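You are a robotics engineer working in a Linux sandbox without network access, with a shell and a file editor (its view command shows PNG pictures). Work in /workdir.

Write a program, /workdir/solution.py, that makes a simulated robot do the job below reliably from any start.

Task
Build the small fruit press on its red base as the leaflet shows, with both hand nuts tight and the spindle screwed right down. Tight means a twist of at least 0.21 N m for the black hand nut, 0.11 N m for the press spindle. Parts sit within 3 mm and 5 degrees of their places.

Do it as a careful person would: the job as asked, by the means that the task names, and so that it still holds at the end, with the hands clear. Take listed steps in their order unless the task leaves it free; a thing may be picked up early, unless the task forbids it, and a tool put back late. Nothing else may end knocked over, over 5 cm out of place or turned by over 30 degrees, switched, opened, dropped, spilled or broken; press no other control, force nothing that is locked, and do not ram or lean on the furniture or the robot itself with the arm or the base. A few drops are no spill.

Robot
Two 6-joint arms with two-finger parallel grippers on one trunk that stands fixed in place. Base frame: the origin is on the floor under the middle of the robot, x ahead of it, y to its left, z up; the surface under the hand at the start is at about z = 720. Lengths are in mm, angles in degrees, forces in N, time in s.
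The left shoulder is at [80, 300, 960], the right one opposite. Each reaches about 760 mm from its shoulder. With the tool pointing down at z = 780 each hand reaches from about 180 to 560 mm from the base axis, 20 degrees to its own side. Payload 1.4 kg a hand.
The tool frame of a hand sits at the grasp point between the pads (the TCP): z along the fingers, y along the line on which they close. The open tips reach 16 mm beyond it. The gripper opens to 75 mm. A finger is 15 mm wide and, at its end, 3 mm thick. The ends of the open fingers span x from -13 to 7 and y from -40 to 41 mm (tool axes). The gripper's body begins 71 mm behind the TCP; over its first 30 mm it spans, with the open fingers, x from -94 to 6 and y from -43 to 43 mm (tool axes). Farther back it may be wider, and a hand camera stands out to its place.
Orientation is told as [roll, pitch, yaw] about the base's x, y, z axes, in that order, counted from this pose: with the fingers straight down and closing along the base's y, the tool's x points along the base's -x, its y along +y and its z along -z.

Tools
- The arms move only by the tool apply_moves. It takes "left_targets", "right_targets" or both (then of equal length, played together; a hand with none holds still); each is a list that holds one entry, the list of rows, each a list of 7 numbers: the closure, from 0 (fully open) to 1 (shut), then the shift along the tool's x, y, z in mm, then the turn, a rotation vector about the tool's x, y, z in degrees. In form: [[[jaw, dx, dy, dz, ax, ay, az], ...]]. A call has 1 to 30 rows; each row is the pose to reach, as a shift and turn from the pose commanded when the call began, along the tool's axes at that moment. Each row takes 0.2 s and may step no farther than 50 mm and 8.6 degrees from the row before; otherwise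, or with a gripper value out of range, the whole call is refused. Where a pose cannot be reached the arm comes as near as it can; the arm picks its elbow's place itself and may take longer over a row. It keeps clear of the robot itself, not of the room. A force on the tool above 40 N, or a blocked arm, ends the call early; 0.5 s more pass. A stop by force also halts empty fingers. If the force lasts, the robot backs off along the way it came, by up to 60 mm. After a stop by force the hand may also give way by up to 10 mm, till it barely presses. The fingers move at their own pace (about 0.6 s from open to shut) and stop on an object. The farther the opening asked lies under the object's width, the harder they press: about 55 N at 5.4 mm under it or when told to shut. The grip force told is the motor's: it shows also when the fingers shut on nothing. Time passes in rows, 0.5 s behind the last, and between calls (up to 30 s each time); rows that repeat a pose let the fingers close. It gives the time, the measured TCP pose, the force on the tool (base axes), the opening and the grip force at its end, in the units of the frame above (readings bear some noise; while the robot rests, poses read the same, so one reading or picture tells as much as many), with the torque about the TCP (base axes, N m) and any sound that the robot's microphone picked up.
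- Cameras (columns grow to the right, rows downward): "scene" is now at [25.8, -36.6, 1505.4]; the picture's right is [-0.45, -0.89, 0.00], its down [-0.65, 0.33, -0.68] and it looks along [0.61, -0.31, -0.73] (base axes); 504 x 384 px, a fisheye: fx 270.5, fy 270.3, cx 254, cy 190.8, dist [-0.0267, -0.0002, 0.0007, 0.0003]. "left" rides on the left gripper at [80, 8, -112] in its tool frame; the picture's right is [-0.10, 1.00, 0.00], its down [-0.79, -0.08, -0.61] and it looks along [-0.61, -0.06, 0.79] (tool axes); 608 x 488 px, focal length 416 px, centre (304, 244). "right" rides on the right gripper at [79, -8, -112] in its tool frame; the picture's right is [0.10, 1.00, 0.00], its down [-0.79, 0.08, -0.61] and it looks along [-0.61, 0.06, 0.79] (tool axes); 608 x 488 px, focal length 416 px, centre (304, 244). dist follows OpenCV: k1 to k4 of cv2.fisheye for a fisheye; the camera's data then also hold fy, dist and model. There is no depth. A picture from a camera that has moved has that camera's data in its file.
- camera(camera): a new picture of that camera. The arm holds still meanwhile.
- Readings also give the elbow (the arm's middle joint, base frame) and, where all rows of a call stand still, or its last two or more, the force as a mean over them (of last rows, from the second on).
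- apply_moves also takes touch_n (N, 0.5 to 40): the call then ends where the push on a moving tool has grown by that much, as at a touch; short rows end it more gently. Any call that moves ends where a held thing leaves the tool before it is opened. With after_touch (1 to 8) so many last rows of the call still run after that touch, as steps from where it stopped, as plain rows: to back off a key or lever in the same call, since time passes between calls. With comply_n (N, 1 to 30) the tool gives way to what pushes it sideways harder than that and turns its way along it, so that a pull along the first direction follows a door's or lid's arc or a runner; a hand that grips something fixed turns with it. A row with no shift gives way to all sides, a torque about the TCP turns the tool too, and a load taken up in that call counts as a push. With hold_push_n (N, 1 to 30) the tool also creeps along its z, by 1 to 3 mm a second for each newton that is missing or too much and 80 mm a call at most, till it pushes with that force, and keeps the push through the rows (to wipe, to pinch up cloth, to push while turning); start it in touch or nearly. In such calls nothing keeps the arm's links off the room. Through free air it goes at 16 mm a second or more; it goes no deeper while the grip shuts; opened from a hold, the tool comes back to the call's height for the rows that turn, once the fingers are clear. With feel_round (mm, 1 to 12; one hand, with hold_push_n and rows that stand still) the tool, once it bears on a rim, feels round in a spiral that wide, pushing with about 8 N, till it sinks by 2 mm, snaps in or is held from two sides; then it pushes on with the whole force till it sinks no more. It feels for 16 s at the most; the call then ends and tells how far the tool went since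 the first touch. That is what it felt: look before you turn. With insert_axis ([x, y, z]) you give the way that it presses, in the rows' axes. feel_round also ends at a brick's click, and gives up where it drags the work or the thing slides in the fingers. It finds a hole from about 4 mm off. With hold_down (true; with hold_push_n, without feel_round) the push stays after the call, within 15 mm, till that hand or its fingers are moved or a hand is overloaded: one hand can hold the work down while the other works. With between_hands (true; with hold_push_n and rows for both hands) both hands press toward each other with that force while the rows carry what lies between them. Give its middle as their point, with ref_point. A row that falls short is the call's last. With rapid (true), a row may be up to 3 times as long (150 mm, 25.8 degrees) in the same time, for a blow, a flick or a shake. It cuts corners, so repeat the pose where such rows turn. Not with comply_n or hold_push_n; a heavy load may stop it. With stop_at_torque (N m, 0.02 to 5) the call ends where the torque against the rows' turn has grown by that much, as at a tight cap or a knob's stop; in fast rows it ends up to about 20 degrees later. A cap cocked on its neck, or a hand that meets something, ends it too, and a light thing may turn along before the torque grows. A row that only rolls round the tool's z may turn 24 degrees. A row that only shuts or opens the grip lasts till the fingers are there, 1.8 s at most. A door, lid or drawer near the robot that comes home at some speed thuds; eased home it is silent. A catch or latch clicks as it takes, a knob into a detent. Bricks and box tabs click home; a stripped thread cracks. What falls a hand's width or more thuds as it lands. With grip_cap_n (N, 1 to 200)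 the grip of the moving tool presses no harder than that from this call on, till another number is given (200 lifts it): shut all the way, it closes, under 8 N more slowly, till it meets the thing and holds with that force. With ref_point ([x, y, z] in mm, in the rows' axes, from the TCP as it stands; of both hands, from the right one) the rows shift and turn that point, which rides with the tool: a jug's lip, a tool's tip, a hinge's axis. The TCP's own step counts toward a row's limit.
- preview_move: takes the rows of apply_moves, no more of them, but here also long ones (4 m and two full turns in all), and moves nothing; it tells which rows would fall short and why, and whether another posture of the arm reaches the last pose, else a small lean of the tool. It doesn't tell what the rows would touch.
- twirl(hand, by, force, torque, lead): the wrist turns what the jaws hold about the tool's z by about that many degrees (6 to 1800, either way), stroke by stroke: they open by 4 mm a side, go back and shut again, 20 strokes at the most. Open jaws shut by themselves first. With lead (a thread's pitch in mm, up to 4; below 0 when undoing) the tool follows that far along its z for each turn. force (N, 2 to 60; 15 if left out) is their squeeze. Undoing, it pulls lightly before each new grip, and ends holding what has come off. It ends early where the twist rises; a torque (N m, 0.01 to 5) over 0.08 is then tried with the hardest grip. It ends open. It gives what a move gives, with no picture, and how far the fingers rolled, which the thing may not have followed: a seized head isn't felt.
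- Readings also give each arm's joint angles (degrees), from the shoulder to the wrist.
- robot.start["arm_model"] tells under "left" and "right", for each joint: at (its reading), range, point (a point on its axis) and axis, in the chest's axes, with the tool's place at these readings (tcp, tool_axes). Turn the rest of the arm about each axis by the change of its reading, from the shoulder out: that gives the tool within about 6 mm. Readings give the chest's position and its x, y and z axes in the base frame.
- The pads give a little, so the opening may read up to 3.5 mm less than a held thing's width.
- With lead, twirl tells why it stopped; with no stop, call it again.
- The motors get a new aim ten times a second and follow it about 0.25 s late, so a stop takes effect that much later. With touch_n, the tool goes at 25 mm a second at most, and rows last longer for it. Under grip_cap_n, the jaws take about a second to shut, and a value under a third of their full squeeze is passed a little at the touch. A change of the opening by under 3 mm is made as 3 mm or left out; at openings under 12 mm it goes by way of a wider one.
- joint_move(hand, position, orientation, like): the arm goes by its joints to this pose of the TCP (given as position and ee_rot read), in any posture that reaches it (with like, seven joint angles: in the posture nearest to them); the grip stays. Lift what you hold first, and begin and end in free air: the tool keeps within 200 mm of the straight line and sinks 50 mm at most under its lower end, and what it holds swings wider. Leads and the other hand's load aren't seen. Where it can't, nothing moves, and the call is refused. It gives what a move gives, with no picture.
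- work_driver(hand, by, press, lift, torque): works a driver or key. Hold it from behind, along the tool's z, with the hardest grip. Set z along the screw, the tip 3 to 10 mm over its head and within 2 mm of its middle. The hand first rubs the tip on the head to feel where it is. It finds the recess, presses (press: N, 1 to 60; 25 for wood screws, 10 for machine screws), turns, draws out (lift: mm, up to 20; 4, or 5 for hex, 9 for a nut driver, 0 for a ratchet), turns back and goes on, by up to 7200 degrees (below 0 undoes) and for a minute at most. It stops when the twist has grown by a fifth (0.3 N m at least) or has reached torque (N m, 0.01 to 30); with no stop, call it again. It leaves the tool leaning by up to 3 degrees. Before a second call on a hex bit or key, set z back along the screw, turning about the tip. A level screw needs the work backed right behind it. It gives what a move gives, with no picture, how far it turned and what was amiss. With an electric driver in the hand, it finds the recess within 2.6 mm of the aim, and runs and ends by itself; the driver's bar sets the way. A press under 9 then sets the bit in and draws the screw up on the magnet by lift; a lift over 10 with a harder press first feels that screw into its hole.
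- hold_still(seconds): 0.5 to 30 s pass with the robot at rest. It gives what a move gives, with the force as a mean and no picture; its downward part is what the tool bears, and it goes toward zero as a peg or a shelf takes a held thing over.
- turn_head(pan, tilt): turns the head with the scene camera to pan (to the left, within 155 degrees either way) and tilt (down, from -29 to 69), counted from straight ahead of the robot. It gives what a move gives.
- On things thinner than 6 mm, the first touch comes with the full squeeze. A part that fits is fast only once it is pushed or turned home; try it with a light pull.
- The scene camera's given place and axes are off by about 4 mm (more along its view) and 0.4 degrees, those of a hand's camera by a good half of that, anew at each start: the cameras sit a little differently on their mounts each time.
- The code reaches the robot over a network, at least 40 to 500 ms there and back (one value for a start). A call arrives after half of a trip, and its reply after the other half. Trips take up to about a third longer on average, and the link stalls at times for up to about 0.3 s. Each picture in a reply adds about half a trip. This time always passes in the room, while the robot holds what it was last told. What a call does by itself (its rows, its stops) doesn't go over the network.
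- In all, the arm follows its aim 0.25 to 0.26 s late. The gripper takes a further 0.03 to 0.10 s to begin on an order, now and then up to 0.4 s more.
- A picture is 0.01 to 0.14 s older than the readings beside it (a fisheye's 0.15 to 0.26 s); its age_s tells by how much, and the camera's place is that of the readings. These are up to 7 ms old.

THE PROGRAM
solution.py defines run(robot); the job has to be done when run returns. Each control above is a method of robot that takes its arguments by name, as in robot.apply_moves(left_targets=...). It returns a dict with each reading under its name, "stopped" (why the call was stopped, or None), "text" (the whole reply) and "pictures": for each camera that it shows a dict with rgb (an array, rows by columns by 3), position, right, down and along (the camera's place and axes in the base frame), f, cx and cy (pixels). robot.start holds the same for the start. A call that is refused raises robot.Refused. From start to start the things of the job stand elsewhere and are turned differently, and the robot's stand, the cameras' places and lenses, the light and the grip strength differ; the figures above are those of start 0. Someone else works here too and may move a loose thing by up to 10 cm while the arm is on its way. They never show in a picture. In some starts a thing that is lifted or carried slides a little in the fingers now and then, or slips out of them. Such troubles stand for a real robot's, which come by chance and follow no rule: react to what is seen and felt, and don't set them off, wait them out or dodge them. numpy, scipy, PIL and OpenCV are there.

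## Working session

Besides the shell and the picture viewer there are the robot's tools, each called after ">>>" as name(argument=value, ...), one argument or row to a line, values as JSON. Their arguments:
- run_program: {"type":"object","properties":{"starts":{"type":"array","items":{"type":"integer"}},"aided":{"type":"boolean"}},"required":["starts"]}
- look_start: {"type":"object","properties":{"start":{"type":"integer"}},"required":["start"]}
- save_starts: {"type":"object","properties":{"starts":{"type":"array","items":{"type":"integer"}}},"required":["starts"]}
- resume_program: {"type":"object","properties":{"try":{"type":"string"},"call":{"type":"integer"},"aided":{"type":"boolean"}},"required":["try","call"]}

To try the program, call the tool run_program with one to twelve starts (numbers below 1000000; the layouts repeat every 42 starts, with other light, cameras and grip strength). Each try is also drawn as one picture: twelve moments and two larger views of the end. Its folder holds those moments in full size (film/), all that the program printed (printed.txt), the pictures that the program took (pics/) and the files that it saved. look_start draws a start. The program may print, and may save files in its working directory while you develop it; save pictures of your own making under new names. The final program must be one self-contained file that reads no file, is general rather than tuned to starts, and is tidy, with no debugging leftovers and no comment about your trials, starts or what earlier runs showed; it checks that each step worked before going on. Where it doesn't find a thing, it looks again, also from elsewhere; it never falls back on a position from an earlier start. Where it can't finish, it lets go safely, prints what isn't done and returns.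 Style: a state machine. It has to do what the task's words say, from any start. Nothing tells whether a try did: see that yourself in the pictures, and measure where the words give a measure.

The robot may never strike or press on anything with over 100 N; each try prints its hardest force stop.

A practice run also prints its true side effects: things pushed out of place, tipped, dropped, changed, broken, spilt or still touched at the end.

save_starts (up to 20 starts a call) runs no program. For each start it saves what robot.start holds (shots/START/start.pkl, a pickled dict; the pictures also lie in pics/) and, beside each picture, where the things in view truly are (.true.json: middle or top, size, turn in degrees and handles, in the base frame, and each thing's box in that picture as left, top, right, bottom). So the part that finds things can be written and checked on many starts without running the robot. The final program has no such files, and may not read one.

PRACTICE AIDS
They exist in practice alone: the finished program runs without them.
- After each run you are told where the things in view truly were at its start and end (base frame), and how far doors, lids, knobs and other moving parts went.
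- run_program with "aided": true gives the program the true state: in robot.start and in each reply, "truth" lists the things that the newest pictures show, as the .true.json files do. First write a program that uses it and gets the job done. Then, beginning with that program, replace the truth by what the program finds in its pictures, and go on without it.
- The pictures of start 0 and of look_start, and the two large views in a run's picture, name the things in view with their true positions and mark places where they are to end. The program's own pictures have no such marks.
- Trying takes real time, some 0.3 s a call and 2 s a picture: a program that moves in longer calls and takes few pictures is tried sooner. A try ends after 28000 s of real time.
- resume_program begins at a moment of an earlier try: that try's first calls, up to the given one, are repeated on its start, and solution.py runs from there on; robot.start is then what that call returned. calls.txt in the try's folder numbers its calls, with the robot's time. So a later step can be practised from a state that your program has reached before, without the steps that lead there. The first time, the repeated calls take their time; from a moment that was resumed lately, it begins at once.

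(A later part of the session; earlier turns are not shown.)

```bash
cd /workdir && cat src/k_job.py && cat dev/devlog.py dev/j1.py
```

```text
# ---------------------------------------------------------------- the job

POCKET_ORDER = (36, -36, 108, -108, 180, 0, 72, -72, 144, -144)


class Step:
    """A part that is to go to a seat, in one of the given turns."""

    def __init__(self, name, seat, turns=()):
        self.name, self.seat, self.turns = name, seat, turns
        self.thing, self.tries = None, 0

    def rate(self, arm, thing):
        return rate_places(arm, thing, spun(self.seat, self.turns)) if self.turns else rate_turns(arm, thing, self.seat, FIRST_TURN)

    def filled_by(self, thing):
        return np.linalg.norm((thing.frame - self.seat)[:3, 3]) < 3.5 and not thing.fallen


def leaflet(base):
    steps = [Step("stave", base @ upright(0, 0, FLOOR, angle) @ pose(POCKET_RADIUS * X), HALVES) for angle in POCKET_ORDER]
    return steps + [Step("hoop", base @ pose((FLOOR + 82.7) * Z), range(0, 360, 36)),
                    Step("plunger", base @ pose(FLOOR * Z), ROUND),
                    Step("cap", base @ pose((FLOOR + STEM_TOP) * Z), ROUND),
                    Step("crossbar", base @ upright(0, 0, SHOULDER, 90), HALVES),
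                    Step("nut", base @ pose((0, POST, SHOULDER + BAR_HEIGHT))),
                    Step("nut", base @ pose((0, -POST, SHOULDER + BAR_HEIGHT))),
                    Step("spindle", base @ pose(170.3 * Z))]


class Job:
    """The state machine: each state does its work, checks it, and gives the next state."""

    def __init__(self, robot):
        self.robot, self.room = robot, Room()
        self.arms = [Arm(robot, side, self.room) for side in ("left", "right")]
        self.arms[0].partner, self.arms[1].partner = self.arms[::-1]
        self.steps, self.troubles = [], []
        self.plan = self.failed = self.loss = None
        self.dice = np.random.default_rng(0)

    def run(self, state):
        while state:
            LOG('STATE', state.__name__, 't', self.robot.t, 'call', self.robot.n)
            try:
                state = state()
            except (Trouble, self.robot.Refused) as trouble:
                LOG('TROUBLE', trouble)
                self.troubles.append(str(trouble))
                self.failed = self.failed if state == self.recover else state
                state = self.recover if len(self.troubles) < 16 else self.give_up

    @property
    def step(self):
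        return self.steps[0]

    def alone(self, arm):
        arm.partner.park()
        return arm

    def rating(self, thing):
        """Rates for an arm all the free seats that the thing may go to; the sooner due, the better."""
        def rate(arm):
            seats, merits = zip(*(step.rate(arm, thing) for step in self.steps if step.name == thing.name))
            return sum(seats, []), np.vstack([merit - 3 * rank for rank, merit in enumerate(merits)])
        return rate

    def adopt(self, plan):
        """Takes up a plan, and the step that its seat belongs to."""
        self.plan = plan
        if plan.final:
            self.steps.sort(key=lambda step: np.linalg.norm((step.seat - plan.seat)[:3, 3]) > 1)

    def find_base(self):
        for arm in self.arms:
            arm.park()
        for pan, tilt in ((-5, 58), (10, 54), (-20, 54), (0, 46)):
            self.robot.turn_head(pan=pan, tilt=tilt)
            base = find_base(View(self.robot.camera(camera="scene")["pictures"]["scene"]))
            if base is not None:
                self.room.set_base(base)
                self.steps = leaflet(base)
                return self.calibrate
        self.troubles.append("the red base is not in sight")
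        return self.give_up

    def calibrate(self):
        """First from above, then, once the parts' places are known, also from low down."""
        for arm in self.arms:
            self.alone(arm).calibrate(4 if self.room.clutter else 14)
        SAVE('cal', self.robot, self)
        return self.survey if self.room.clutter else self.choose

    def survey(self):
        """Looks over the table, and closely where a part was lost; again from other sides while a part is missing."""
        step, close, shots = self.step, [], []
        for arm in self.arms:
            arm.park()
            arm.set_opening(75)
        for arm in self.arms:
            if self.loss is not None and np.linalg.norm((self.loss - arm.chain.points[0])[:2]) < 620:
                self.alone(arm)
                close += [shoot(arm, np.r_[self.loss[:2], TABLE + 20], yaw, 310) for yaw in (-45, 0, 45)]
        for yaw in (0, 40, -40):
            for arm in self.arms[::-1]:
                self.alone(arm)
                shots = shots[-13:] + [shoot(arm, carry(self.room.base.frame, (*spot, 0)), yaw) for spot in SURVEY_SPOTS[arm.side]]
            missing = Survey(self.room, close + shots, bool(self.plan)).take_stock([step.name for step in self.steps], close and step.name)
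            STOCK(self, missing)
            if not missing:
                break
        parts, self.loss, self.room.clutter = self.room.loose(step.name), None, 0.0
        if not parts:
            self.troubles.append(f"no {step.name} is in sight")
            return self.give_up
        if not self.plan:
            self.room.flat_places = [thing.frame for thing in self.room.things
                                     if thing.name in ("hoop", "plunger", "crossbar", "cap", "nut")]
            return self.calibrate
        for part in parts:
            if step.turns and step.filled_by(part):
                step.thing = part
                return self.tick_off
        return self.choose

    def choose(self):
        """Picks the part, the arm and the grip for the step. A fallen part goes first.

        One that is awkward to bring goes by way of a free place, or of the other hand.
        """
        if not self.steps:
            return self.finish
        name = self.step.name
        parts = self.room.loose(name)
        fallen = [part for part in parts if part.fallen]
        if not parts:
            return self.survey
        if name == "stave" and not fallen:
            plan = plan_staves(self.arms, parts, [step.seat for step in self.steps if step.name == name][:len(parts)])[0]
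        else:
            plan = best_of(plan_move(self.arms, part, self.rating(part)) for part in fallen or parts)
        thing, rate = plan.thing, self.rating(plan.thing)
        if plan.merit < 10 and name not in ("stave", "spindle"):
            plan = best_of([plan, plan_shift(self.arms, thing, rate)])
        if plan.merit < -18:
            plan = best_of([plan] + [plan_relay(arm, thing, rate, self.dice) for arm in self.arms])
        LOG('MOVE', name, plan.arm.side, plan.merit, plan.grip and (plan.grip.width, plan.grip.tilt), plan.thing.frame[:3, 3], lean_of(plan.thing.frame), plan.seat is not None and plan.seat[:3, 3], 'final' if plan.final else 'shift')
        if plan.merit < -40:
            raise Trouble(f"the {name} is out of reach")
        self.adopt(plan)
        return self.fetch

    def fetch(self):
        arm = self.alone(self.plan.arm)
        take(self.plan)
        arm.go(arm.column(arm.tool, 30), 10)
        return self.after_taking()

    def after_taking(self):
        return self.bring if self.plan.final else self.hand_over if self.plan.seat is None else self.shift

    def shift(self):
        set_down(self.plan.arm, self.plan.seat)
        return self.choose

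    def hand_over(self):
        giver = self.plan.arm
        plan = present(giver, self.rating(giver.load), self.dice)
        take(plan)
        self.adopt(plan)
        release(giver)
        giver.park()
        return self.bring

    def bring(self):
        plan, name = self.plan, self.step.name
        self.step.tries += 1
        view = hover(plan.arm, plan.seat, KINDS[name].rim + 7)
        if self.step.tries < 4 and holds_badly(plan.arm, plan.seat):
            return self.regrip
        if name == "cap":
            plunger = self.room.named("plunger")[0]
            fit = fit_thing(plan.arm, view, plunger, [2, 2, 1, 0.3, 0.3, 0.01])
            if fit.share[0] > 0.6:
                plunger.frame = plunger.frame @ twist(fit.x)
                plan.seat = pose(carry(plunger.frame, STEM_TOP * Z), plan.seat[:3, :3])
        elif name == "crossbar" or name in THREAD_START:
            cross_check(plan.arm, plan.seat)
        return self.fit

    def regrip(self):
        LOG('REGRIP')
        set_down(self.plan.arm, resting_place(self.plan.arm))
        return self.choose

    def fit(self):
        plan, name = self.plan, self.step.name
        if name in THREAD_START:
            start_thread(plan.arm, plan.seat)
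        elif name == "stave":
            insert_stave(plan.arm, plan.seat)
        else:
            insert(plan.arm, plan.seat, 3.0 * (name == "crossbar"))
        return self.let_go

    def let_go(self):
        self.step.thing = self.plan.thing
        release(self.plan.arm)
        return self.after_placing()

    def after_placing(self):
        return {"nut": self.screw_nut, "spindle": self.screw_spindle}.get(self.step.name, self.check)

    def check(self):
        """Looks if the part sits right down on its seat. If it stands too high, it is set in anew."""
        plan, thing = self.plan, self.step.thing
        for yaw in (None, 0, 35, -35):
            if yaw is not None:
                plan.arm.travel(plan.arm.lookout(carry(plan.seat, thing.shape.points.mean(0)), yaw, 25, 260))
            view = plan.arm.look()
            plan.arm.sight_base(view)
            thing.frame = plan.seat
            fit = fit_thing(plan.arm, view, thing, [2, 2, 6, 2, 2, 2], 0 if yaw is None else 25)
            LOG('CHECK', thing.name, fit.x, fit.found, fit.share)
            if fit.found[0] >= 20 and fit.share[0] > 0.7:
                if np.abs(fit.x[:3]).max() < 3.5 and np.abs(fit.x[3:]).max() < 4:
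                    return self.tick_off
                if yaw is not None:
                    thing.frame, plan.turn, self.step.thing = plan.seat @ twist(fit.x), 0, None
                    self.troubles.append(f"the {thing.name} does not sit right")
                    return self.fetch if self.step.tries < 5 else self.give_up
        self.step.thing = None
        raise Trouble(f"the {thing.name} is not in its place")

    def screw_nut(self):
        self.plan, sweep = plan_strokes(self.arms, self.step.thing, self.step.seat)
        LOG('SCREW', self.plan.arm.side, self.plan.grip.tilt, sweep, self.plan.merit)
        self.alone(self.plan.arm)
        run_nut_down(self.plan, sweep)
        return self.tick_off

    def screw_spindle(self):
        SAVE('crank', self.robot, self)
        crank = Crank(self.arms, self.step.thing, self.step.seat)
        self.alone(crank.arm).set_opening(0)
        crank.gauge()
        for _ in range(3):
            tight = crank.turn()
            crank.gauge()
            if tight and crank.height < 3:
                return self.tick_off
        raise Trouble("the spindle does not get tight")

    def tick_off(self):
        self.steps.pop(0).thing.built = True
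        for arm in self.arms:
            arm.snags.clear()
        SAVE(f's{len(self.steps)}', self.robot, self)
        return self.choose

    def recover(self):
        """Frees the hands and picks the work up again where the state of things allows."""
        if not self.plan:
            return self.failed
        arm = self.plan.arm
        if arm.load and not grips(arm):
            arm.load, self.loss = None, arm.tool[:3, 3]
        arm.partner.load = None
        for hand in (arm.partner, arm):
            hand.relax()
            others = [hand.partner.body(hand.partner.joints, hand.partner.opening)]
            if hand.grip and not hand.load and hand.clearance(hand.joints, others=others)[0] < 15:
                hand.set_opening(max(hand.opening, hand.grip.width) + hand.grip.spare)
                hand.back_off()
        if arm.load:
            self.alone(arm)
            clear = KINDS[arm.load.name].rim + 8
            if self.failed == self.fit and creep(arm, self.plan.seat, 4 * Z, 1.5 * Z, clear)[2] < clear - 4:
                return self.let_go
            return self.regrip if self.failed in (self.bring, self.fit, self.shift) else self.after_taking()
        if not self.steps:
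            return self.finish
        if self.step.thing:
            return self.after_placing()
        for hand in (arm, arm.partner):
            hand.withdraw()
        self.room.clutter = CLUTTER
        return self.survey

    def give_up(self):
        """Puts down what is held, clears the hands away and tells what is left undone."""
        for arm in self.arms:
            for action in (self.unload, Arm.park):
                try:
                    action(arm)
                except (Trouble, self.robot.Refused) as trouble:
                    self.troubles.append(str(trouble))
        print("Not done:", ", ".join(step.name for step in self.steps) or "the whole press")
        print("Last troubles:", "; ".join(self.troubles[-3:]))

    def unload(self, arm):
        if arm.load and self.plan.seat is None:
            put_back(arm)
        elif arm.load:
            set_down(arm, resting_place(arm))

    def finish(self):
        for arm in self.arms:
            arm.park()
        print("The press is built.")


import pickle as _pk, time as _tm
np.set_printoptions(precision=2,suppress=True,linewidth=220)
_T0=_tm.time()
def LOG(*a):
    with open('log.txt','a') as f: print('%.0f'%(_tm.time()-_T0),*[round(float(x),2) if isinstance(x,(float,np.floating)) else x for x in a],file=f)
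def DUMP(name,o): _pk.dump(o,open(name,'wb'))
_N=[0]
def SHOW(name,view,fit,sc=2):
    im=cv2.resize((255*(view.rgb[...,::-1]/255).clip(0,1)**0.7).astype('u1'),None,fx=sc,fy=sc,interpolation=cv2.INTER_CUBIC); P=[]
    for t in fit.traces():
        t.scan(3); pl,w=t.match(np.zeros(len(t.points)),0.7); P+=list(t.pixels)
        for p,ww in zip(t.pixels,w): cv2.circle(im,tuple(np.round(((p+0.5)*sc-0.5)*8).astype(int)),10,(0,255,0) if ww>0.3 else (255,0,255),-1,cv2.LINE_AA,3)
    if view.bend is None: im=im[::-1,::-1]
    _N[0]+=1; cv2.imwrite('f%03d_%s.jpg'%(_N[0],name),im,[cv2.IMWRITE_JPEG_QUALITY,85])
    with open('log.txt','a') as f: print('      -> f%03d'%_N[0],file=f)
import io as _io, base64 as _b64
class Counting:
    def __init__(s,r,n=0): s.r=r; s.n=n; s.start=r.start; s.Refused=r.Refused; s.truth=[]; s.t=0
    def __getattr__(s,k):
        v=getattr(s.r,k)
        def f(**kw):
            s.n+=1; out=v(**kw); s.last=out; s.t=out.get('t',s.t)
            if out.get('truth'): s.truth=out['truth']
            for l in out['text'].split('\n'):
                if l.strip() and not l.startswith(('stops so far','left_','right_','chest','head','t:','left joints allow','right joints allow')) and k!='camera' and 'truth' not in l[:8]: LOG('  TEXT',s.n,l[:200])
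            return out
        return f
def SAVE(name,robot,state):
    G=globals()
    class P(_pk.Pickler):
        def persistent_id(s,o):
            if o is robot: return 'robot'
            if isinstance(o,type) and G.get(o.__name__) is o and o.__module__==Thing.__module__: return 'c:'+o.__name__
            for k,v in KINDS.items():
                if o is v.shape: return 's:'+k
    with open(name+'.pkl','wb') as f: _pk.dump(robot.n,f); P(f).dump(state)
    LOG('CHECKPOINT',name,'call',robot.n,'t',robot.t)
def LOAD(path,robot):
    G=globals()
    class U(_pk.Unpickler):
        def persistent_load(s,k): return robot if k=='robot' else G[k[2:]] if k[0]=='c' else KINDS[k[2:]].shape
    with open(path,'rb') as f: robot.n=_pk.load(f); return U(f).load()
def TRUE(robot,word):
    LOG('  TRUTH',[(t['name'][-6:],t['centre'],t['foot_top_z'],t['yaw'],t['tilt']) for t in robot.truth if word in t['name']])
KIND={'oak stave':'stave','iron hoop':'hoop','wooden plunger':'plunger','brass thrust cap':'cap','black hand nut':'nut','red crossbar':'crossbar','press spindle':'spindle'}
MID={'stave':50,'hoop':10,'plunger':69.5,'cap':7,'crossbar':9,'nut':10,'spindle':37}
def brief(T): return [(KIND.get(t['name'],t['name']),*map(int,t['centre']),int(t['yaw']),t['tilt']) for t in T]
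_look=Arm.look; SHOTS=[]; LOOKS=[]
def off(room): return np.r_[(475,-58)-room.base.frame[:2,3],0]
def look(self):
    v=_look(self); r=self.robot
    LOOKS.append(dict(n=r.n,side=self.side,tool=self.tool,mount=self.calibration.mount,opening=self.opening,load=self.load and self.load.name,as_taken=self.load and self.as_taken,truth=r.last.get('truth',[]),things=[(t.name,t.frame,t.built,t is self.load) for t in self.room.things],f=_N[0]+1,joints=self.joints))
    if len(LOOKS)%10==0: DUMP('looks.pkl',LOOKS)
    if self.load:
        c=carry(self.tool@self.in_hand,Z*MID[self.load.name])+off(self.room); T=[t for t in r.last.get('truth',[]) if KIND.get(t['name'])==self.load.name]
        if T: t=min(T,key=lambda t:np.linalg.norm(t['centre']-c)); LOG('  HELD',t['centre']-c,t['tilt'],'est',lean_of(self.tool@self.in_hand),'op',self.opening)
    return v
Arm.look=look
def SHOT(a):
    SHOTS.append(dict(tag=_ST[0],side=a.side,pic=a.robot.last['pictures'][a.side],eye=a.eye,mount=a.calibration.mount,opening=a.opening,truth=a.robot.last.get('truth',[]),things=[(t.name,t.frame,t.built) for t in a.room.things]))
_ST=[0]
def STOCK(job,missing):
    DUMP('shots%d.pkl'%_ST[0],SHOTS); T=[t for s in SHOTS for t in s['truth']]; SHOTS.clear(); _ST[0]+=1; E=[]
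    for t in job.room.things:
        if t.name in MID and not t.built:
            D=[q['centre']-carry(t.frame,MID[t.name]*Z)-off(job.room) for q in T if KIND.get(q['name'])==t.name]; E.append((t.name[:3],*map(int,t.frame[:3,3]),int(min(np.linalg.norm(D,axis=1))) if D else -1))
    LOG('STOCK missing',missing,E)
    if missing: LOG('  TRUE',sorted(set(brief([t for t in T if KIND.get(t['name']) in missing]))))
_recover=Job.recover
def recover(self):
    if _tm.time()-_T0>4000 or len(self.troubles)>7: LOG('CAP'); return self.give_up
    return _recover(self)
Job.recover=recover
def run(robot):
    job=Job(Counting(robot)); job.run(job.find_base); DUMP('looks.pkl',LOOKS); print('left',len(job.steps),'troubles',len(job.troubles)); LOG('END',len(job.steps),job.troubles)
```

```bash
cd /workdir && cat src/f_arm.py
```

```text
# ---------------------------------------------------------------- the room as far as it is known, and the arms

CLUTTER = 140.0
GEAR_PLAY = 0.1
STIFFNESS = np.array([1.4, 1.4, 1.4, 0.175, 0.175, 0.175])


class Trouble(Exception):
    """A step did not go as it should."""


class Stopped(Trouble):
    """A move ended early."""


class Thing:
    def __init__(self, name, shape, frame, built=False):
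        self.name, self.shape, self.frame, self.built = name, shape, frame, built

    @property
    def fallen(self):
        return lean_of(self.frame) > 5


class Room:
    """The things found so far. Whatever lies beyond the kit's area counts as occupied, and so does
    the area itself, up to the height of the clutter, till it has been surveyed."""

    def __init__(self):
        body = Shape()
        body.box(np.eye(4), 122, 400, TABLE, 930)
        for y in (300, -300):
            body.drum(65, y, 65, 930, 1000)
        self.things, self.base = [Thing("robot", body, np.eye(4), True)], None
        self.far = self.right = self.left = 0.0
        self.clutter = CLUTTER
        self.flat_places = []

    def set_base(self, frame):
        self.base = Thing("base", make_base(), frame, True)
        self.things.insert(0, self.base)
        self.far, self.right, self.left = frame[0, 3] + 245, frame[1, 3] - 420, frame[1, 3] + 420

    def named(self, name):
        return [thing for thing in self.things if thing.name == name]

    def loose(self, name):
        return [thing for thing in self.named(name) if not thing.built]

    def add(self, thing):
        """Takes in a thing that was found, and widens the kit's area so that it lies within."""
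        self.things.append(thing)
        x, y, _ = thing.frame[:3, 3]
        self.far, self.right, self.left = max(self.far, x + 60), min(self.right, y - 70), max(self.left, y + 70)

    def clearance(self, points, ignore=(), others=()):
        flat = points.reshape(-1, 3)
        x, y, z = flat.T
        least = np.maximum(np.minimum(self.far - x, np.minimum(self.left - y, y - self.right)), z - TABLE - 240)
        least = np.minimum(np.maximum(least, 260 - x), z - TABLE - self.clutter)
        for thing in (*self.things, *others):
            if thing not in ignore:
                least = np.minimum(least, thing.shape.distance(carry(inv(thing.frame), flat), 90.0))
        return least.reshape(points.shape[:-1])


def heading(yaw, tilt):
    """The tool's orientation: leaning forward by tilt, with forward turned left by yaw."""
    return rot(Z * yaw) @ rot(-Y * tilt) @ DOWNWARD


def between(a, b, shares):
    """Frames on the straight way from a to b."""
    turn = rotvec(inv(a) @ b)
    return np.array([pose(a[:3, 3] + s * (b[:3, 3] - a[:3, 3]), a[:3, :3] @ rot(s * turn)) for s in shares])


def eased(count):
    """Shares of a way that takes count rows at full pace, with a gentle start and end."""
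    pace = np.r_[0.5, np.ones(count - 1), 0.4, 0.1] if count > 1 else np.ones(1)
    return np.cumsum(pace) / pace.sum()


def strides(frames, shift, turn):
    """How many rows of this shift or turn it takes from each frame to the next."""
    steps = np.array([untwist(inv(a) @ b) for a, b in zip(frames, frames[1:])])
    return np.maximum(np.linalg.norm(steps[:, :3], axis=1) / shift, np.linalg.norm(steps[:, 3:], axis=1) / turn)


def hand_balls(opening):
    """Balls (x, y, z, radius) that stand for the hand in collision checks, in the tool's frame."""
    balls = []
    for finger in finger_sections(opening):
        for near, far, count in zip(finger, finger[1:], (5, 3, 2)):
            for share in np.arange(count) / count:
                ring = near + share * (far - near)
                steps = np.linspace(0, 1, 3 if count == 5 else 6)[:, None]
                for a, b in ((0, 3), (1, 2)):
                    balls += [(*point, 0.08 * max(-point[2] - 5, 0)) for point in ring[a] + steps * (ring[b] - ring[a])]
    balls += [(x, y, -78, 16) for x in np.linspace(-80, -6, 5) for y in np.linspace(-33, 33, 5)]
    balls += [(-44, 0, -115, 40), (-44, 0, -150, 40), (0, 0, -130, 18), (30, 0, -130, 18), (58, 0, -125, 18),
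              (84, 0, -118, 20)]
    return np.array(balls)


class Arm:
    """One arm. Its joints are the motors' readings; its frames are true ones."""

    def __init__(self, robot, side, room):
        self.robot, self.side, self.room = robot, side, room
        self.chain = Chain(robot.start, side)
        self.outward = np.sign(self.chain.points[0, 1])
        self.joints, self.slop = self.chain.rest, 0.0
        self.note(robot.start)
        self.told_mount = inv(self.chain.forward(self.joints)) @ View(robot.start["pictures"][side]).told
        self.calibration = Calibration(self.chain, self.told_mount)
        self.friction = Friction()
        self.wanted = self.command = self.joints
        self.bias = np.eye(4)
        self.closure, self.snags = 0.0, []
        self.partner = self.load = self.grip = self.origin = self.in_hand = self.as_taken = None

    def note(self, reply):
        rotation = Rotation.from_euler("xyz", reply[self.side + "_ee_rot"], degrees=True).as_matrix() @ DOWNWARD
        self.locate(pose(reply[self.side + "_position"], rotation), np.delete(reply[self.side + "_joint angles"], 2))
        self.opening = reply[self.side + "_opening"]
        self.force = np.array(reply[self.side + "_wrist_force"])
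        self.moment = np.array(reply[self.side + "_moment"])

    def locate(self, read, seed):
        """Takes in a read pose. The first joint's link trails its motor within the gear's play."""
        joints = self.chain.solve(read, seed)[0]
        self.slop = np.clip(joints[0] - self.joints[0], -GEAR_PLAY, GEAR_PLAY)
        joints[0] -= self.slop
        self.joints = joints

    def frame_at(self, joints):
        return self.bias @ self.calibration.true(joints)

    @property
    def tool(self):
        return self.frame_at(self.joints)

    @property
    def eye(self):
        return self.tool @ self.calibration.mount

    def look(self):
        view = View(self.robot.camera(camera=self.side)["pictures"][self.side])
        self.locate(view.told @ inv(self.told_mount), self.joints)
        return view

    def bearing(self, point):
        """The direction from the shoulder to a point."""
        way = point - self.chain.points[0]
        return np.degrees(np.arctan2(way[..., 1], way[..., 0]))

    def reach(self, frames):
        """The joints for each frame, and the degrees they have to spare (negative if out of reach)."""
        joints, miss = self.calibration.joints(frames, self.chain.rest)
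        bent = joints + self.calibration.bends(np.atleast_2d(joints), self.calibration.x).reshape(joints.shape)
        return joints, np.where(miss < 0.2, np.minimum(self.chain.slack(joints), self.chain.slack(bent) + 3), -99.0)

    def body(self, joints, opening):
        """The hand and the forearm as a thing that the other arm has to keep clear of."""
        tools, _, pivots = self.chain.links(joints)
        shape, pivots = make_hand(opening), carry(inv(tools[0]), pivots[0, 2:])
        for a, b in zip(pivots, pivots[1:]):
            shape.capsule(a, b, 50)
        return Thing("arm", shape, self.calibration.true(joints))

    def clearance(self, joints, opening=None, ignore=(), laden=True, others=()):
        """For each joint vector, how far the hand, the forearm and the load stay from the room's things."""
        joints = np.atleast_2d(joints)
        balls = hand_balls(self.opening if opening is None else opening)
        if self.load and laden:
            skin = carry(self.in_hand, self.load.shape.points)
            balls = np.vstack([balls, np.c_[skin, np.abs(self.load.shape.radii)]])
        tools, pivots = self.calibration.true(joints), self.chain.links(joints)[2]
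        points = balls[:, :3] @ tools[:, :3, :3].transpose(0, 2, 1) + tools[:, None, :3, 3]
        forearm = pivots[:, 3:4] + np.linspace(0, 0.6, 4)[:, None] * (pivots[:, 2:3] - pivots[:, 3:4])
        points = np.concatenate([points, forearm, pivots[:, 4:]], 1)
        radii = np.r_[balls[:, 3], [45.0] * 6]
        return (self.room.clearance(points, (self.load, *ignore), others) - radii).min(1)

    def column(self, frame, lowest=0.0):
        """Of the frames straight over this one, the lowest that is high enough and well clear, else the best in reach."""
        rises = np.arange(6, lowest + 150, 10.0)
        frames = np.array([shifted(frame, rise * Z) for rise in rises])
        joints, slack = self.reach(frames)
        count = max(np.cumprod(slack > np.clip(slack[0] - 3, -2, 2)).sum(), 1)
        room, rises = np.minimum(self.clearance(joints[:count]), 25), rises[:count]
        return frames[np.where((room == 25) & (rises >= lowest), 1000 - rises, room + 0.08 * rises).argmax()]

    def send(self, commands, **options):
        """Runs one row for each joint command, or more where the step is long. Raises Stopped if the arm is."""
        commands = np.vstack([self.command, np.clip(commands, self.chain.low, self.chain.high)])
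        counts = strides(self.chain.forward(commands), 45, 8).astype(int) + 1
        commands = np.vstack([np.linspace(a, b, count + 1)[1:] for a, b, count in zip(commands, commands[1:], counts)])
        for first in range(0, len(commands), 20):
            chunk = commands[first:first + 20]
            back = inv(self.chain.forward(self.command))
            rows = [[self.closure, *untwist(back @ frame).tolist()] for frame in self.chain.forward(chunk)]
            reply = self.robot.apply_moves(**{self.side + "_targets": [rows]}, **options)
            self.note(reply)
            self.command = chunk[-1]
            if reply["stopped"] or "out of reach" in reply["text"]:
                self.wanted, self.command = self.joints, self.joints + np.eye(6)[0] * self.slop
                LOG('STOP', reply["stopped"], [l for l in reply["text"].split('\n') if 'reach' in l])
                raise Stopped(f"the {self.side} arm was stopped: {reply['stopped'] or 'out of reach'}")
            if self.load and self.opening < 5:
                raise Stopped(f"the {self.side} hand has lost the {self.load.name}")

    def follow(self, path, free=True, **options):
        """Leads the joints along a path: in free air from where they are, else from where they should be."""
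        last = self.joints if free else self.wanted
        lead, commands, run = self.friction.bounded(self.command - last), [], np.zeros(6)
        for joints in path:
            lead = self.friction.lead(lead, joints - last)
            run = np.where(run * (joints - last) < 0, 0, run) + joints - last
            commands.append(joints + lead)
            last = joints
        self.wanted = last
        self.send(commands, **options)
        if free:
            self.friction.learn(self.command - self.joints, run)

    def bear(self, frames, point, forces):
        """Goes through the frames with the joints strained so that a point of the tool pushes with these forces."""
        path = self.path_through(frames)
        tools, axes, pivots = self.chain.links(path + self.calibration.bends(path, self.calibration.x))
        levers = (tools[:, :3, :3] @ point + tools[:, :3, 3])[:, None] - pivots
        torques = (np.cross(axes, levers) * np.reshape(forces, (-1, 1, 3))).sum(2) / 1000
        self.follow(path + torques / STIFFNESS, False)

    def path_through(self, frames):
        path, miss = self.calibration.joints(inv(self.bias) @ np.asarray(frames), self.joints)
        if miss.max() > 10:
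            raise Trouble(f"the {self.side} arm can't reach there")
        return path

    def go(self, goal, pace=22.0, free=True):
        """Goes straight to the goal, by at most pace mm a row."""
        start = self.tool if free else self.frame_at(self.wanted)
        count = int(strides([start, goal], pace, 6)[0]) + 1
        self.follow(self.path_through(between(start, goal, eased(count))), free)

    def settle(self, goal, within=0.6, pace=22.0, tries=4):
        """Goes to the goal through free air and corrects what is left over."""
        for _ in range(tries):
            self.go(goal, pace)
            if np.abs((self.tool - goal)[:3, 3] * (1, 1, 0.6)).max() < within:
                break

    def route(self, goal):
        """A joint path to the goal by two corners, which are moved about till it keeps clear of the room."""
        start, others = self.joints, [self.partner.body(self.partner.joints, self.partner.opening)]
        ends = self.clearance([start, goal], others=others)

        def rated(detour):
            corners = [start, *np.clip(detour + (start, goal), self.chain.low + 4, self.chain.high - 4), goal]
            path = np.vstack([np.linspace(a, b, int(np.abs((b - a) * (1, 1, 1, .5, .5, .4)).max() / 1.5) + 2)
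                              for a, b in zip(corners, corners[1:])])
            places = self.chain.forward(path)[:, :3, 3]
            gone = np.r_[0, np.cumsum(np.linalg.norm(np.diff(places, axis=0), axis=1))]
            wanted = np.minimum(25, np.minimum(ends[0] + 0.15 * gone, ends[1] + 0.15 * (gone[-1] - gone)) - 2)
            return (self.clearance(path, others=others) - np.minimum(wanted, 0.75 * wanted)).min(), detour, path

        lifts = [np.array([0, -1.0, 0, 0.5, 0, 0]) * k for k in (0, 7, 14, 24)] + [np.array([0, -22, 12, 8, 0, 0.0])]
        detours = sorted(map(np.array, itertools.product(lifts, lifts)), key=lambda pair: np.abs(pair).sum())
        best, dice = rated(detours[0]), np.random.default_rng(0)
        for turn in range(1, 150):
            if best[0] >= 0:
                break
            nudge = dice.normal(0, dice.choice((3, 10)), (2, 6)) * (dice.random((2, 1)) < 0.7)
            best = max(best, rated(detours[turn] if turn < len(detours) else best[1] + nudge), key=lambda way: way[0])
        LOG('  route', turn, best[0], ends)
        if best[0] < -8:
            raise Trouble(f"no clear way for the {self.side} arm")
        return best[2]

    def travel(self, goal):
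        """Goes to the goal frame by a clear way."""
        joints, slack = self.reach(goal)
        if slack < -4:
            raise Trouble(f"the {self.side} arm can't reach there")
        path = self.route(joints)
        gone = np.r_[0, np.cumsum(strides(self.chain.forward(path), 32 if self.load else 38, 7) + 1e-9)]
        marks = eased(int(gone[-1]) + 1) * gone[-1]
        self.bias = np.eye(4)
        self.follow(np.array([np.interp(marks, gone, column) for column in path.T]).T)

    def back_from(self, frame, distance, room=-50.0):
        """The frame drawn back along the fingers; less far, or more steeply, where reach or room call for it."""
        shares, lifts = np.array(list(itertools.product((1, 0.8, 0.6, 0.45), (0, 0.5, 1.5, 4)))).T
        ways = shares[:, None] * unit(lifts[:, None] * Z - frame[:3, 2])
        frames = np.array([shifted(frame, distance * way) for way in ways])
        joints, slack = self.reach(frames)
        merits = np.minimum(slack, 0) + np.minimum(self.clearance(joints), room) + 8 * shares - 2 * np.sqrt(lifts)
        return frames[merits.argmax()]

    def back_off(self, distance=45.0):
        self.go(self.back_from(self.tool, distance), 10)

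    def relax(self):
        self.follow([self.joints] * 2, False)

    def set_opening(self, opening, **options):
        """Moves the fingers, with the arm at ease where it is."""
        self.closure = float(np.clip(1 - opening / 75.0, 0, 1))
        self.follow([self.joints] * 3, **options)

    def viewpoint(self, point, yaw, tilt, distance):
        """The tool's frame from which the camera sees the point, beside the fingers, at this distance."""
        spot = self.calibration.mount[:3, 3] + distance * unit(np.array([-0.38, 0, 1]))
        rotation = heading(self.bearing(point) + yaw, tilt)
        return pose(point - rotation @ spot, rotation)

    def lookout(self, point, yaw, tilt, distance):
        """Of the viewpoints that are well in reach and clear, the nearest to the one asked."""
        choices = np.array(list(itertools.product(range(-60, 61, 15), range(0, 45, 5), distance + np.array([-60, -20, 20]))))
        frames = np.array([self.viewpoint(point, *choice) for choice in choices])
        joints, slack = self.reach(frames)
        merit = 3 * np.minimum(slack, 8) + np.minimum(self.clearance(joints), 35)
        return frames[(merit - np.abs(choices - (yaw, tilt, distance)) @ (0.1, 0.2, 0.04)).argmax()]

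    def screens(self, ignore=()):
        """Everything that may hide something from the hand's camera."""
        back, hand = inv(self.eye), inv(self.calibration.mount)
        found = [(make_gripper(self.opening), hand, 1.5)]
        if self.partner.load:
            found.append((make_hand(self.partner.opening), back @ self.partner.tool, 1.5))
        return found + [(thing.shape, hand @ self.in_hand if thing is self.load else back @ thing.frame, 1.5)
                        for thing in self.room.things if thing not in ignore]

    def park(self):
        if self.outward * self.tool[1, 3] < 450 or self.tool[2, 3] < TABLE + 280:
            self.travel(pose((240, self.outward * 480, TABLE + 310), heading(self.outward * 45, 10)))

    def withdraw(self):
        """Parks by a way over whatever may stand about unseen."""
        rise = TABLE + CLUTTER + 30 - self.tool[2, 3]
        if rise > 0 and self.reach(self.column(self.tool, rise))[1] > -2:
            self.go(self.column(self.tool, rise), 15)
        self.park()

    def find_mount(self, view):
        """Finds where the camera sits on the hand, from the fingers' outline."""
        mount = self.told_mount
        fit = Fit(view, [make_fingers(self.opening)], lambda x: [inv(mount @ twist(x))], [2, 2, 3, 0.2, 0.2, 0.2])
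        fit.search(20)
        fit.refine((4, 2, 1, 0.6))
        LOG('mount', fit.x, fit.share)
        if fit.share[0] > 0.8:
            self.calibration.mount = mount @ twist(fit.x)
        return fit.share[0] > 0.8

    def sight_base(self, view):
        """Measures the camera's pose from the base in the view, and from the crossbar once that is on.

        An empty hand that sees enough of it learns from that for good.
        """
        marks = [self.room.base] + [thing for thing in self.room.named("crossbar") if thing.built]
        eye, doubt = self.eye, self.calibration.doubt(self.joints)[0]
        fit = Fit(view, [mark.shape for mark in marks], lambda x: [inv(eye @ twist(x)) @ mark.frame for mark in marks],
                  3 * doubt, self.screens(marks))
        if doubt[3:].max() > 0.4:
            fit.search(70, [(0, 0, 0, 0, 0, roll) for roll in doubt[5] * np.linspace(-2, 2, 5)])
            fit.refine((5, 3))
        fit.refine()
        LOG('  base', self.side, fit.x, fit.found, fit.share)
        if fit.found.sum() < max(20, 0.65 * fit.expected.sum()):
            return False
        if not self.load and fit.found[0] >= 60:
            self.calibration.learn(self.joints, eye @ twist(fit.x), 4 * fit.covariance)
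        self.bias = eye @ twist(fit.x) @ inv(self.calibration.true(self.joints) @ self.calibration.mount)
        return True

    def calibrate(self, count):
        """Looks at the base from the places of which the calibration knows least, till it has so many sightings."""
        centre = self.room.base.frame[:3, 3] + 60 * Z
        frames = np.array([self.viewpoint(centre, yaw, tilt, distance) for yaw in range(-80, 81, 20)
                           for tilt in (5, 15, 25, 35, 45) for distance in (230, 270, 320, 380, 430)])
        joints, slack = self.reach(frames)
        merit = np.where((slack > 8) & (self.clearance(joints) > 35), 0.0, -np.inf)
        choice = (merit - np.abs(joints - self.chain.rest).sum(1) + 3 * self.clearance(joints)).argmax()
        for _ in range(count + 6):
            if len(self.calibration.sightings) >= count:
                return
            if self.calibration.sightings:
                choice = (merit + np.linalg.norm(self.calibration.doubt(joints) / Calibration.SCATTER, axis=1)).argmax()
            merit[choice] = -np.inf
            self.travel(frames[choice])
            view = self.look()
            if self.calibration.mount is not self.told_mount or self.find_mount(view):
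                self.sight_base(view)
            choice = (merit - np.abs(joints - self.joints).sum(1)).argmax()
        raise Trouble(f"the {self.side} hand's camera did not find the base")
```

```bash
cd /workdir && cat src/g_plan.py
```

```text
# ---------------------------------------------------------------- ways to hold the parts

HALVES = (0, 180)
ROUND = tuple(range(0, 360, 12))
APPROACH_PLAY = 12.0
FINGERTIP = np.array([1.0, 0, 15.5])


class Grip:
    """The fingertips go depth beyond a point of the part and close along the part's y, turned by yaw.

    They let go by opening spare more than the width. Steep tilts and long levers are worth avoiding.
    """

    def __init__(self, point, depth, yaw, width, spare, tilt, roll=0):
        rotation = rot(roll * X) @ heading(yaw, tilt)
        self.frame = pose(np.asarray(point, float) - rotation @ (FINGERTIP - depth * Z), rotation)
        self.tilt, self.width, self.spare = tilt, width, spare
        self.cost = 0.06 * tilt + 0.12 * abs(point[0]) + 0.04 * point[2] + 0.25 * max(tilt + point[2] / 2 - 68, tilt - 38, 0)


class Kind:
    """A sort of part: its shape, the turns that leave it the same, and its grips.

    It is lifted straight by lift where it is taken, and lowered straight by drop to its seat.
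    If it misses the seat's opening by more than play, it comes to rest rim above the seat.
    In the fingers it may sag sideways by about sag degrees.
    Pinches are grips from any side, by which one hand takes it only to pass it to the other.
    """

    def __init__(self, shape, turns, holds, pinches, lift, drop, rim, play, sag=0.3):
        self.shape, self.turns, self.lift, self.drop, self.rim, self.play = shape, turns, lift, drop, rim, play
        self.sag, self.pinches = sag, []
        self.grips = [Grip(*hold, tilt) for hold in holds for tilt in range(0, 55, 5)]
        for (point, depth, yaw, width, roll), tilt in itertools.product(pinches, range(0, 360, 15)):
            grip, balls = Grip(point, depth, yaw, width, 8, tilt, roll), hand_balls(width + 4)
            grip.cost = 0.05 * np.linalg.norm(point - shape.middle) - 0.3 * depth
            if (shape.distance(carry(grip.frame, balls[:, :3])) > balls[:, 3] - 3).all():
                self.pinches.append(grip)


STAVE_HOLDS = [((0, 0, 92), 8, 0, 31, 4), ((0, 0, 72), 9, 0, 31, 4), ((0, 0, 86), 9, 90, 12, 6), ((0, 0, 72), 9, 90, 12, 6)]
STAVE_PINCHES = [((0, 0, z), depth, yaw, width, 0) for z in range(15, 80, 15)
                 for depth, yaw, width in ((2, 0, 31), (7, 0, 31), (7, 90, 12))]
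BAR_HOLDS = [((x, 0, 9), 4, 0, 34, 10) for x in range(-24, 25, 12)]
BAR_PINCHES = [((x, 0, 9), 4, 0, width, roll) for x in (-85, -50, 50, 85) for width, roll in ((34, 0), (18, 90), (18, -90))]
SPINDLE_PINCHES = [((0, 0, z), 4, yaw, 12, 0) for z in (15, 28, 40) for yaw in range(0, 180, 15)]
KINDS = {
    "stave": Kind(make_stave(), HALVES, STAVE_HOLDS, STAVE_PINCHES, 70, 100, 22.3, (1.4, 0.3)),
    "hoop": Kind(make_hoop(), ROUND, [((0, 68.6, 5), 0, yaw, 16, 6) for yaw in HALVES],
                 [((0, 68.6, z), 0, yaw, 16, 0) for z in (5, 17.5) for yaw in HALVES], 30, 40, 17, (2, 2), 3),
    "plunger": Kind(make_plunger(), ROUND, [((0, 0, 116), 8, 0, 28, 10)],
                    [((0, 0, z), 8, 0, 28, 0) for z in (45, 65, 85)], 30, 115, 23, (2, 2)),
    "cap": Kind(make_cap(), ROUND, [((0, 0, 7), 3, 0, 30, 10)],
                [((0, 0, 7), depth, 0, 30, 0) for depth in (0, 3)], 25, 25, 9.7, (1, 1)),
    "crossbar": Kind(make_bar(), HALVES, BAR_HOLDS, BAR_PINCHES, 30, 40, 25.6, (0.9, 0.9)),
    "nut": Kind(make_nut(), ROUND, [((0, 0, 13), 6, 0, 32, 10)],
                [((0, 0, 13), depth, 0, 32, 0) for depth in (0, 3)], 25, 25, 8.3, (1, 1)),
    "spindle": Kind(make_spindle(), HALVES, [((0, 0, HANDLE), 8, 0, 28, 10)], SPINDLE_PINCHES, 40, 40, 22.7, (0.5, 0.5)),
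}


def rate_holds(arm, frames, grips, rise, ignore, extra=0.0):
    """How well the arm can hold the part at each frame with each grip, there and raised by rise.

    Postures like those in which it has lately failed count less.
    """
    merits = np.full((len(frames), len(grips)), -np.inf)
    tools = np.array([[frame @ grip.frame for grip in grips] for frame in frames])
    facing = wrap(np.degrees(np.arctan2(-tools[..., 0, 1], tools[..., 1, 1])) - arm.bearing(tools[..., :3, 3]))
    rows, columns = np.nonzero((np.abs(facing) < 112) & (tools[..., 2, 2] < -0.3))
    if not len(rows):
        return merits
    joints, slack = arm.reach(tools[rows, columns])
    slack = np.minimum(slack, arm.reach(pose(rise * Z) @ tools[rows, columns])[1])
    openings, costs = np.array([(grip.width + grip.spare + extra, grip.cost) for grip in grips])[columns].T
    for snag in arm.snags:
        costs += 15 * np.exp(-((joints - snag) ** 2).sum(1) / 600)
    for opening in set(openings[slack > 1]):
        some = (slack > 1) & (openings == opening)
        room = arm.clearance(joints[some], opening, ignore, laden=False)
        merits[rows[some], columns[some]] = (0.7 * np.minimum(room, 8) + 3 * np.minimum(room - 2, 0) - costs[some]
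                                             + 0.3 * np.minimum(slack[some], 18) + 0.4 * np.minimum(slack[some] - 9, 0)
                                             - 0.015 * np.abs(facing[rows[some], columns[some]]))
    return merits


def spun(frame, turns):
    return [frame @ upright(0, 0, 0, turn) for turn in turns]


class Plan:
    """Which arm takes a thing by which grip, how the thing is turned for that, and where it brings it.

    That is its seat, if the plan is final; else a place on the way, or None for the other hand.
    """

    def __init__(self, merit, arm, thing, grip=None, turn=0, seat=None, final=False):
        self.merit, self.arm, self.thing, self.grip = merit, arm, thing, grip
        self.turn, self.seat, self.final = turn, seat, final


def rate_picks(arm, thing):
    kind = KINDS[thing.name]
    return rate_holds(arm, spun(thing.frame, kind.turns), kind.grips, kind.lift, [thing], APPROACH_PLAY)


def rate_places(arm, thing, seats, ignore=()):
    kind = KINDS[thing.name]
    return seats, rate_holds(arm, seats, kind.grips, kind.drop, [thing, *ignore])


def rate_turns(arm, thing, seat, sweep):
    """Rates the thing's turns on a thread by how well the arm can turn it on by this sweep from each."""
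    point, count = seat[:3, 3], sweep // 10
    seats, merits = rate_places(arm, thing, spun(upright(*point, arm.bearing(point)), range(80, -81, -10)))
    return seats[:-count], np.array([merits[first:first + count + 1].min(0) for first in range(len(seats) - count)])


def best_plan(arm, thing, picks, seats, places):
    kind = KINDS[thing.name]
    total = picks.max(0) + places.max(0)
    grip = total.argmax()
    turn, seat = kind.turns[picks[:, grip].argmax()], seats[places[:, grip].argmax()]
    return Plan(total[grip], arm, thing, kind.grips[grip], turn, seat, True)


def best_of(plans):
    return max(plans, key=lambda plan: plan.merit)


def plan_move(arms, thing, rate):
    """The best way for one of the arms to bring the thing to one of the places that rate(arm) tells."""
    return best_of(best_plan(arm, thing, rate_picks(arm, thing), *rate(arm)) for arm in arms)


def plan_shift(arms, thing, rate):
    """The best way to stand the thing on a free place from which it is easier to bring to its seat."""
    room, kind, plans = arms[0].room, KINDS[thing.name], [Plan(-np.inf, arms[0], thing)]
    rated, picks, origin = {arm: rate(arm) for arm in arms}, [rate_picks(arm, thing) for arm in arms], thing.frame
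    for place in room.flat_places:
        if room.clearance(carry(place, kind.shape.points + 14 * Z)).min() > 8:
            plan = best_of(best_plan(arm, thing, pick, *rate_places(arm, thing, spun(place, range(0, 360, 30))))
                           for arm, pick in zip(arms, picks))
            thing.frame = place
            plan.merit, plan.final = min(plan.merit, plan_move(arms, thing, rated.get).merit) - 5, False
            thing.frame = origin
            plans.append(plan)
    return best_of(plans)


def plan_strokes(arms, thing, seat):
    """The best way for one of the arms to go on turning a thing that is on its thread, and the sweep of its strokes."""
    steepness = np.array([[-0.1 * grip.tilt for grip in KINDS[thing.name].grips]])
    choices = [(best_plan(arm, thing, steepness, *rate_turns(arm, thing, seat, sweep)), sweep)
               for arm in arms for sweep in (60, 90, 120, 140)]
    return max(choices, key=lambda choice: choice[0].merit + 0.1 * choice[1])


def hand_gaps(kind, held, width):
    """How far a second hand, at each turn and grip, stays from the hand in which the part lies as held tells."""
    first, turns = make_hand(width), np.array(spun(held, kind.turns))
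    first.solids += make_gripper(width + 8).solids
    gaps = []
    for grip in kind.grips:
        wide = hand_balls(grip.width + grip.spare + APPROACH_PLAY)
        balls = np.vstack([hand_balls(grip.width), wide, wide - (0, 0, 50, 0)])
        points = np.array([carry(turn @ grip.frame, balls[:, :3]) for turn in turns])
        gaps.append((first.distance(points.reshape(-1, 3), 70.0).reshape(len(turns), -1) - balls[:, 3]).min(1))
    return np.transpose(gaps)


def points_inward(arm, tools):
    return tools[..., :3, 2] @ unit(X - arm.outward * Y - Z) > 0.3


def meeting_poses(arm, dice):
    """Joint vectors that bring the hand, turned in all sorts of ways, between the arms and well over the press."""
    tools = np.tile(np.eye(4), (3000, 1, 1))
    tools[:, :3, :3] = Rotation.from_quat(dice.normal(size=(len(tools), 4))).as_matrix()
    tools[:, :3, 3] = (380, 0, TABLE + 290) + dice.uniform(-1, 1, (len(tools), 3)) * (70, 90, 40)
    joints, slack = arm.reach(tools[points_inward(arm, tools)])
    return joints[(slack > 12) & (arm.clearance(joints, laden=False) > 35)]


def plan_meeting(giver, poses, thing, held, width, seats, places):
    """Where the giver shows a thing that lies in its hand as held tells, and the other arm's plan from there."""
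    taker, kind = giver.partner, KINDS[thing.name]
    gaps = hand_gaps(kind, held, width)
    worth = places.max(0) + 0.6 * np.minimum(gaps, 10) + 5 * np.minimum(gaps - 2, 0)
    turns, grips = np.unravel_index(np.argsort(-worth, axis=None)[:16], worth.shape)
    offers = np.array([held @ upright(0, 0, 0, kind.turns[t]) @ kind.grips[g].frame for t, g in zip(turns, grips)])
    tools = giver.calibration.true(poses)[:, None] @ offers
    rows, columns = np.nonzero(points_inward(taker, tools))
    plan, shown = Plan(-np.inf, taker, thing), None
    if len(rows):
        joints, slack = taker.reach(tools[rows, columns])
        slack = np.minimum(slack, taker.reach(tools[rows, columns] @ pose(-70 * Z))[1])
        merits = worth[turns, grips][columns] + 0.4 * np.minimum(slack, 15) + 3 * np.minimum(slack - 4, 0)
        merits -= 2 * (tools[rows, columns, 2, 2] + (giver.calibration.true(poses)[rows, 2, 2]))
        for best in np.argsort(-merits)[:12]:
            turn, grip = turns[columns[best]], grips[columns[best]]
            body = giver.body(poses[rows[best]], width)
            if (taker.clearance(joints[best], kind.grips[grip].width + 8, [thing], others=[body])[0] > 0
                    and giver.room.clearance(carry(body.frame @ held, kind.shape.points), [thing]).min() > 25):
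                seat = seats[places[:, grip].argmax()]
                plan = Plan(merits[best] - 12, taker, thing, kind.grips[grip], kind.turns[turn], seat, True)
                shown = body.frame
                break
    return shown, plan


def plan_relay(giver, thing, rate, dice):
    """The best way for the giver to take the thing so that the other arm can take it over."""
    kind = KINDS[thing.name]
    picks = rate_holds(giver, spun(thing.frame, kind.turns), kind.pinches, kind.lift, [thing], APPROACH_PLAY)
    plans = [Plan(-np.inf, giver, thing)]
    if picks.max() > -30:
        poses, places = meeting_poses(giver, dice), rate(giver.partner)
        for index in np.argsort(-picks.max(0))[:24]:
            grip, merit = kind.pinches[index], picks[:, index].max()
            if merit + 8 > best_of(plans).merit:
                merit += plan_meeting(giver, poses, thing, inv(grip.frame), grip.width, *places)[1].merit
                plans.append(Plan(merit, giver, thing, grip, kind.turns[picks[:, index].argmax()]))
    return best_of(plans)


def resting_place(arm):
    """Where the arm can stand its load for a new grip: a stave on a block of a rack, the spindle in its holder,
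    all else where a part has stood."""
    thing, room = arm.load, arm.room
    spots = {"stave": [rack.frame @ pose((SLOT_STEP * block + shift, 0, 26)) for rack in room.named("rack")
                       for block in (-1.5, -0.5, 0.5, 1.5) for shift in (0, -4, 4)],
             "spindle": [holder.frame for holder in room.named("holder")]}.get(thing.name, room.flat_places)
    places = [place for spot in spots for place in spun(spot, range(0, 360, 30))]
    joints, slack = arm.reach(np.array(places) @ inv(arm.in_hand))
    skin = np.array([carry(place, thing.shape.points + 14 * Z) for place in places])
    merits = (np.minimum(slack, 12) + np.minimum(arm.clearance(joints, arm.opening + 18, laden=False), 12)
              + 2 * np.minimum(room.clearance(skin, [thing, *room.named("holder")]).min(1), 12))
    return places[merits.argmax()]


def plan_staves(arms, staves, pockets):
    """Shares out the staves among the pockets, which are filled in the given order; a plan for each pocket."""
    room, kind = arms[0].room, KINDS["stave"]
    picks = [[rate_picks(arm, stave) for arm in arms] for stave in staves]
    present, table = list(room.things), []
    for pocket in pockets:
        places = [rate_places(arm, staves[0], spun(pocket, HALVES), staves) for arm in arms]
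        table.append([best_of(best_plan(arm, stave, pick, *place) for arm, pick, place in zip(arms, own, places))
                      for stave, own in zip(staves, picks)])
        room.things.append(Thing("stave", kind.shape, pocket))
    room.things[:] = present
    risks = np.exp(np.maximum([[plan.merit for plan in row] for row in table], -100) / -10)
    return [table[i][j] for i, j in zip(*linear_sum_assignment(risks))]
```

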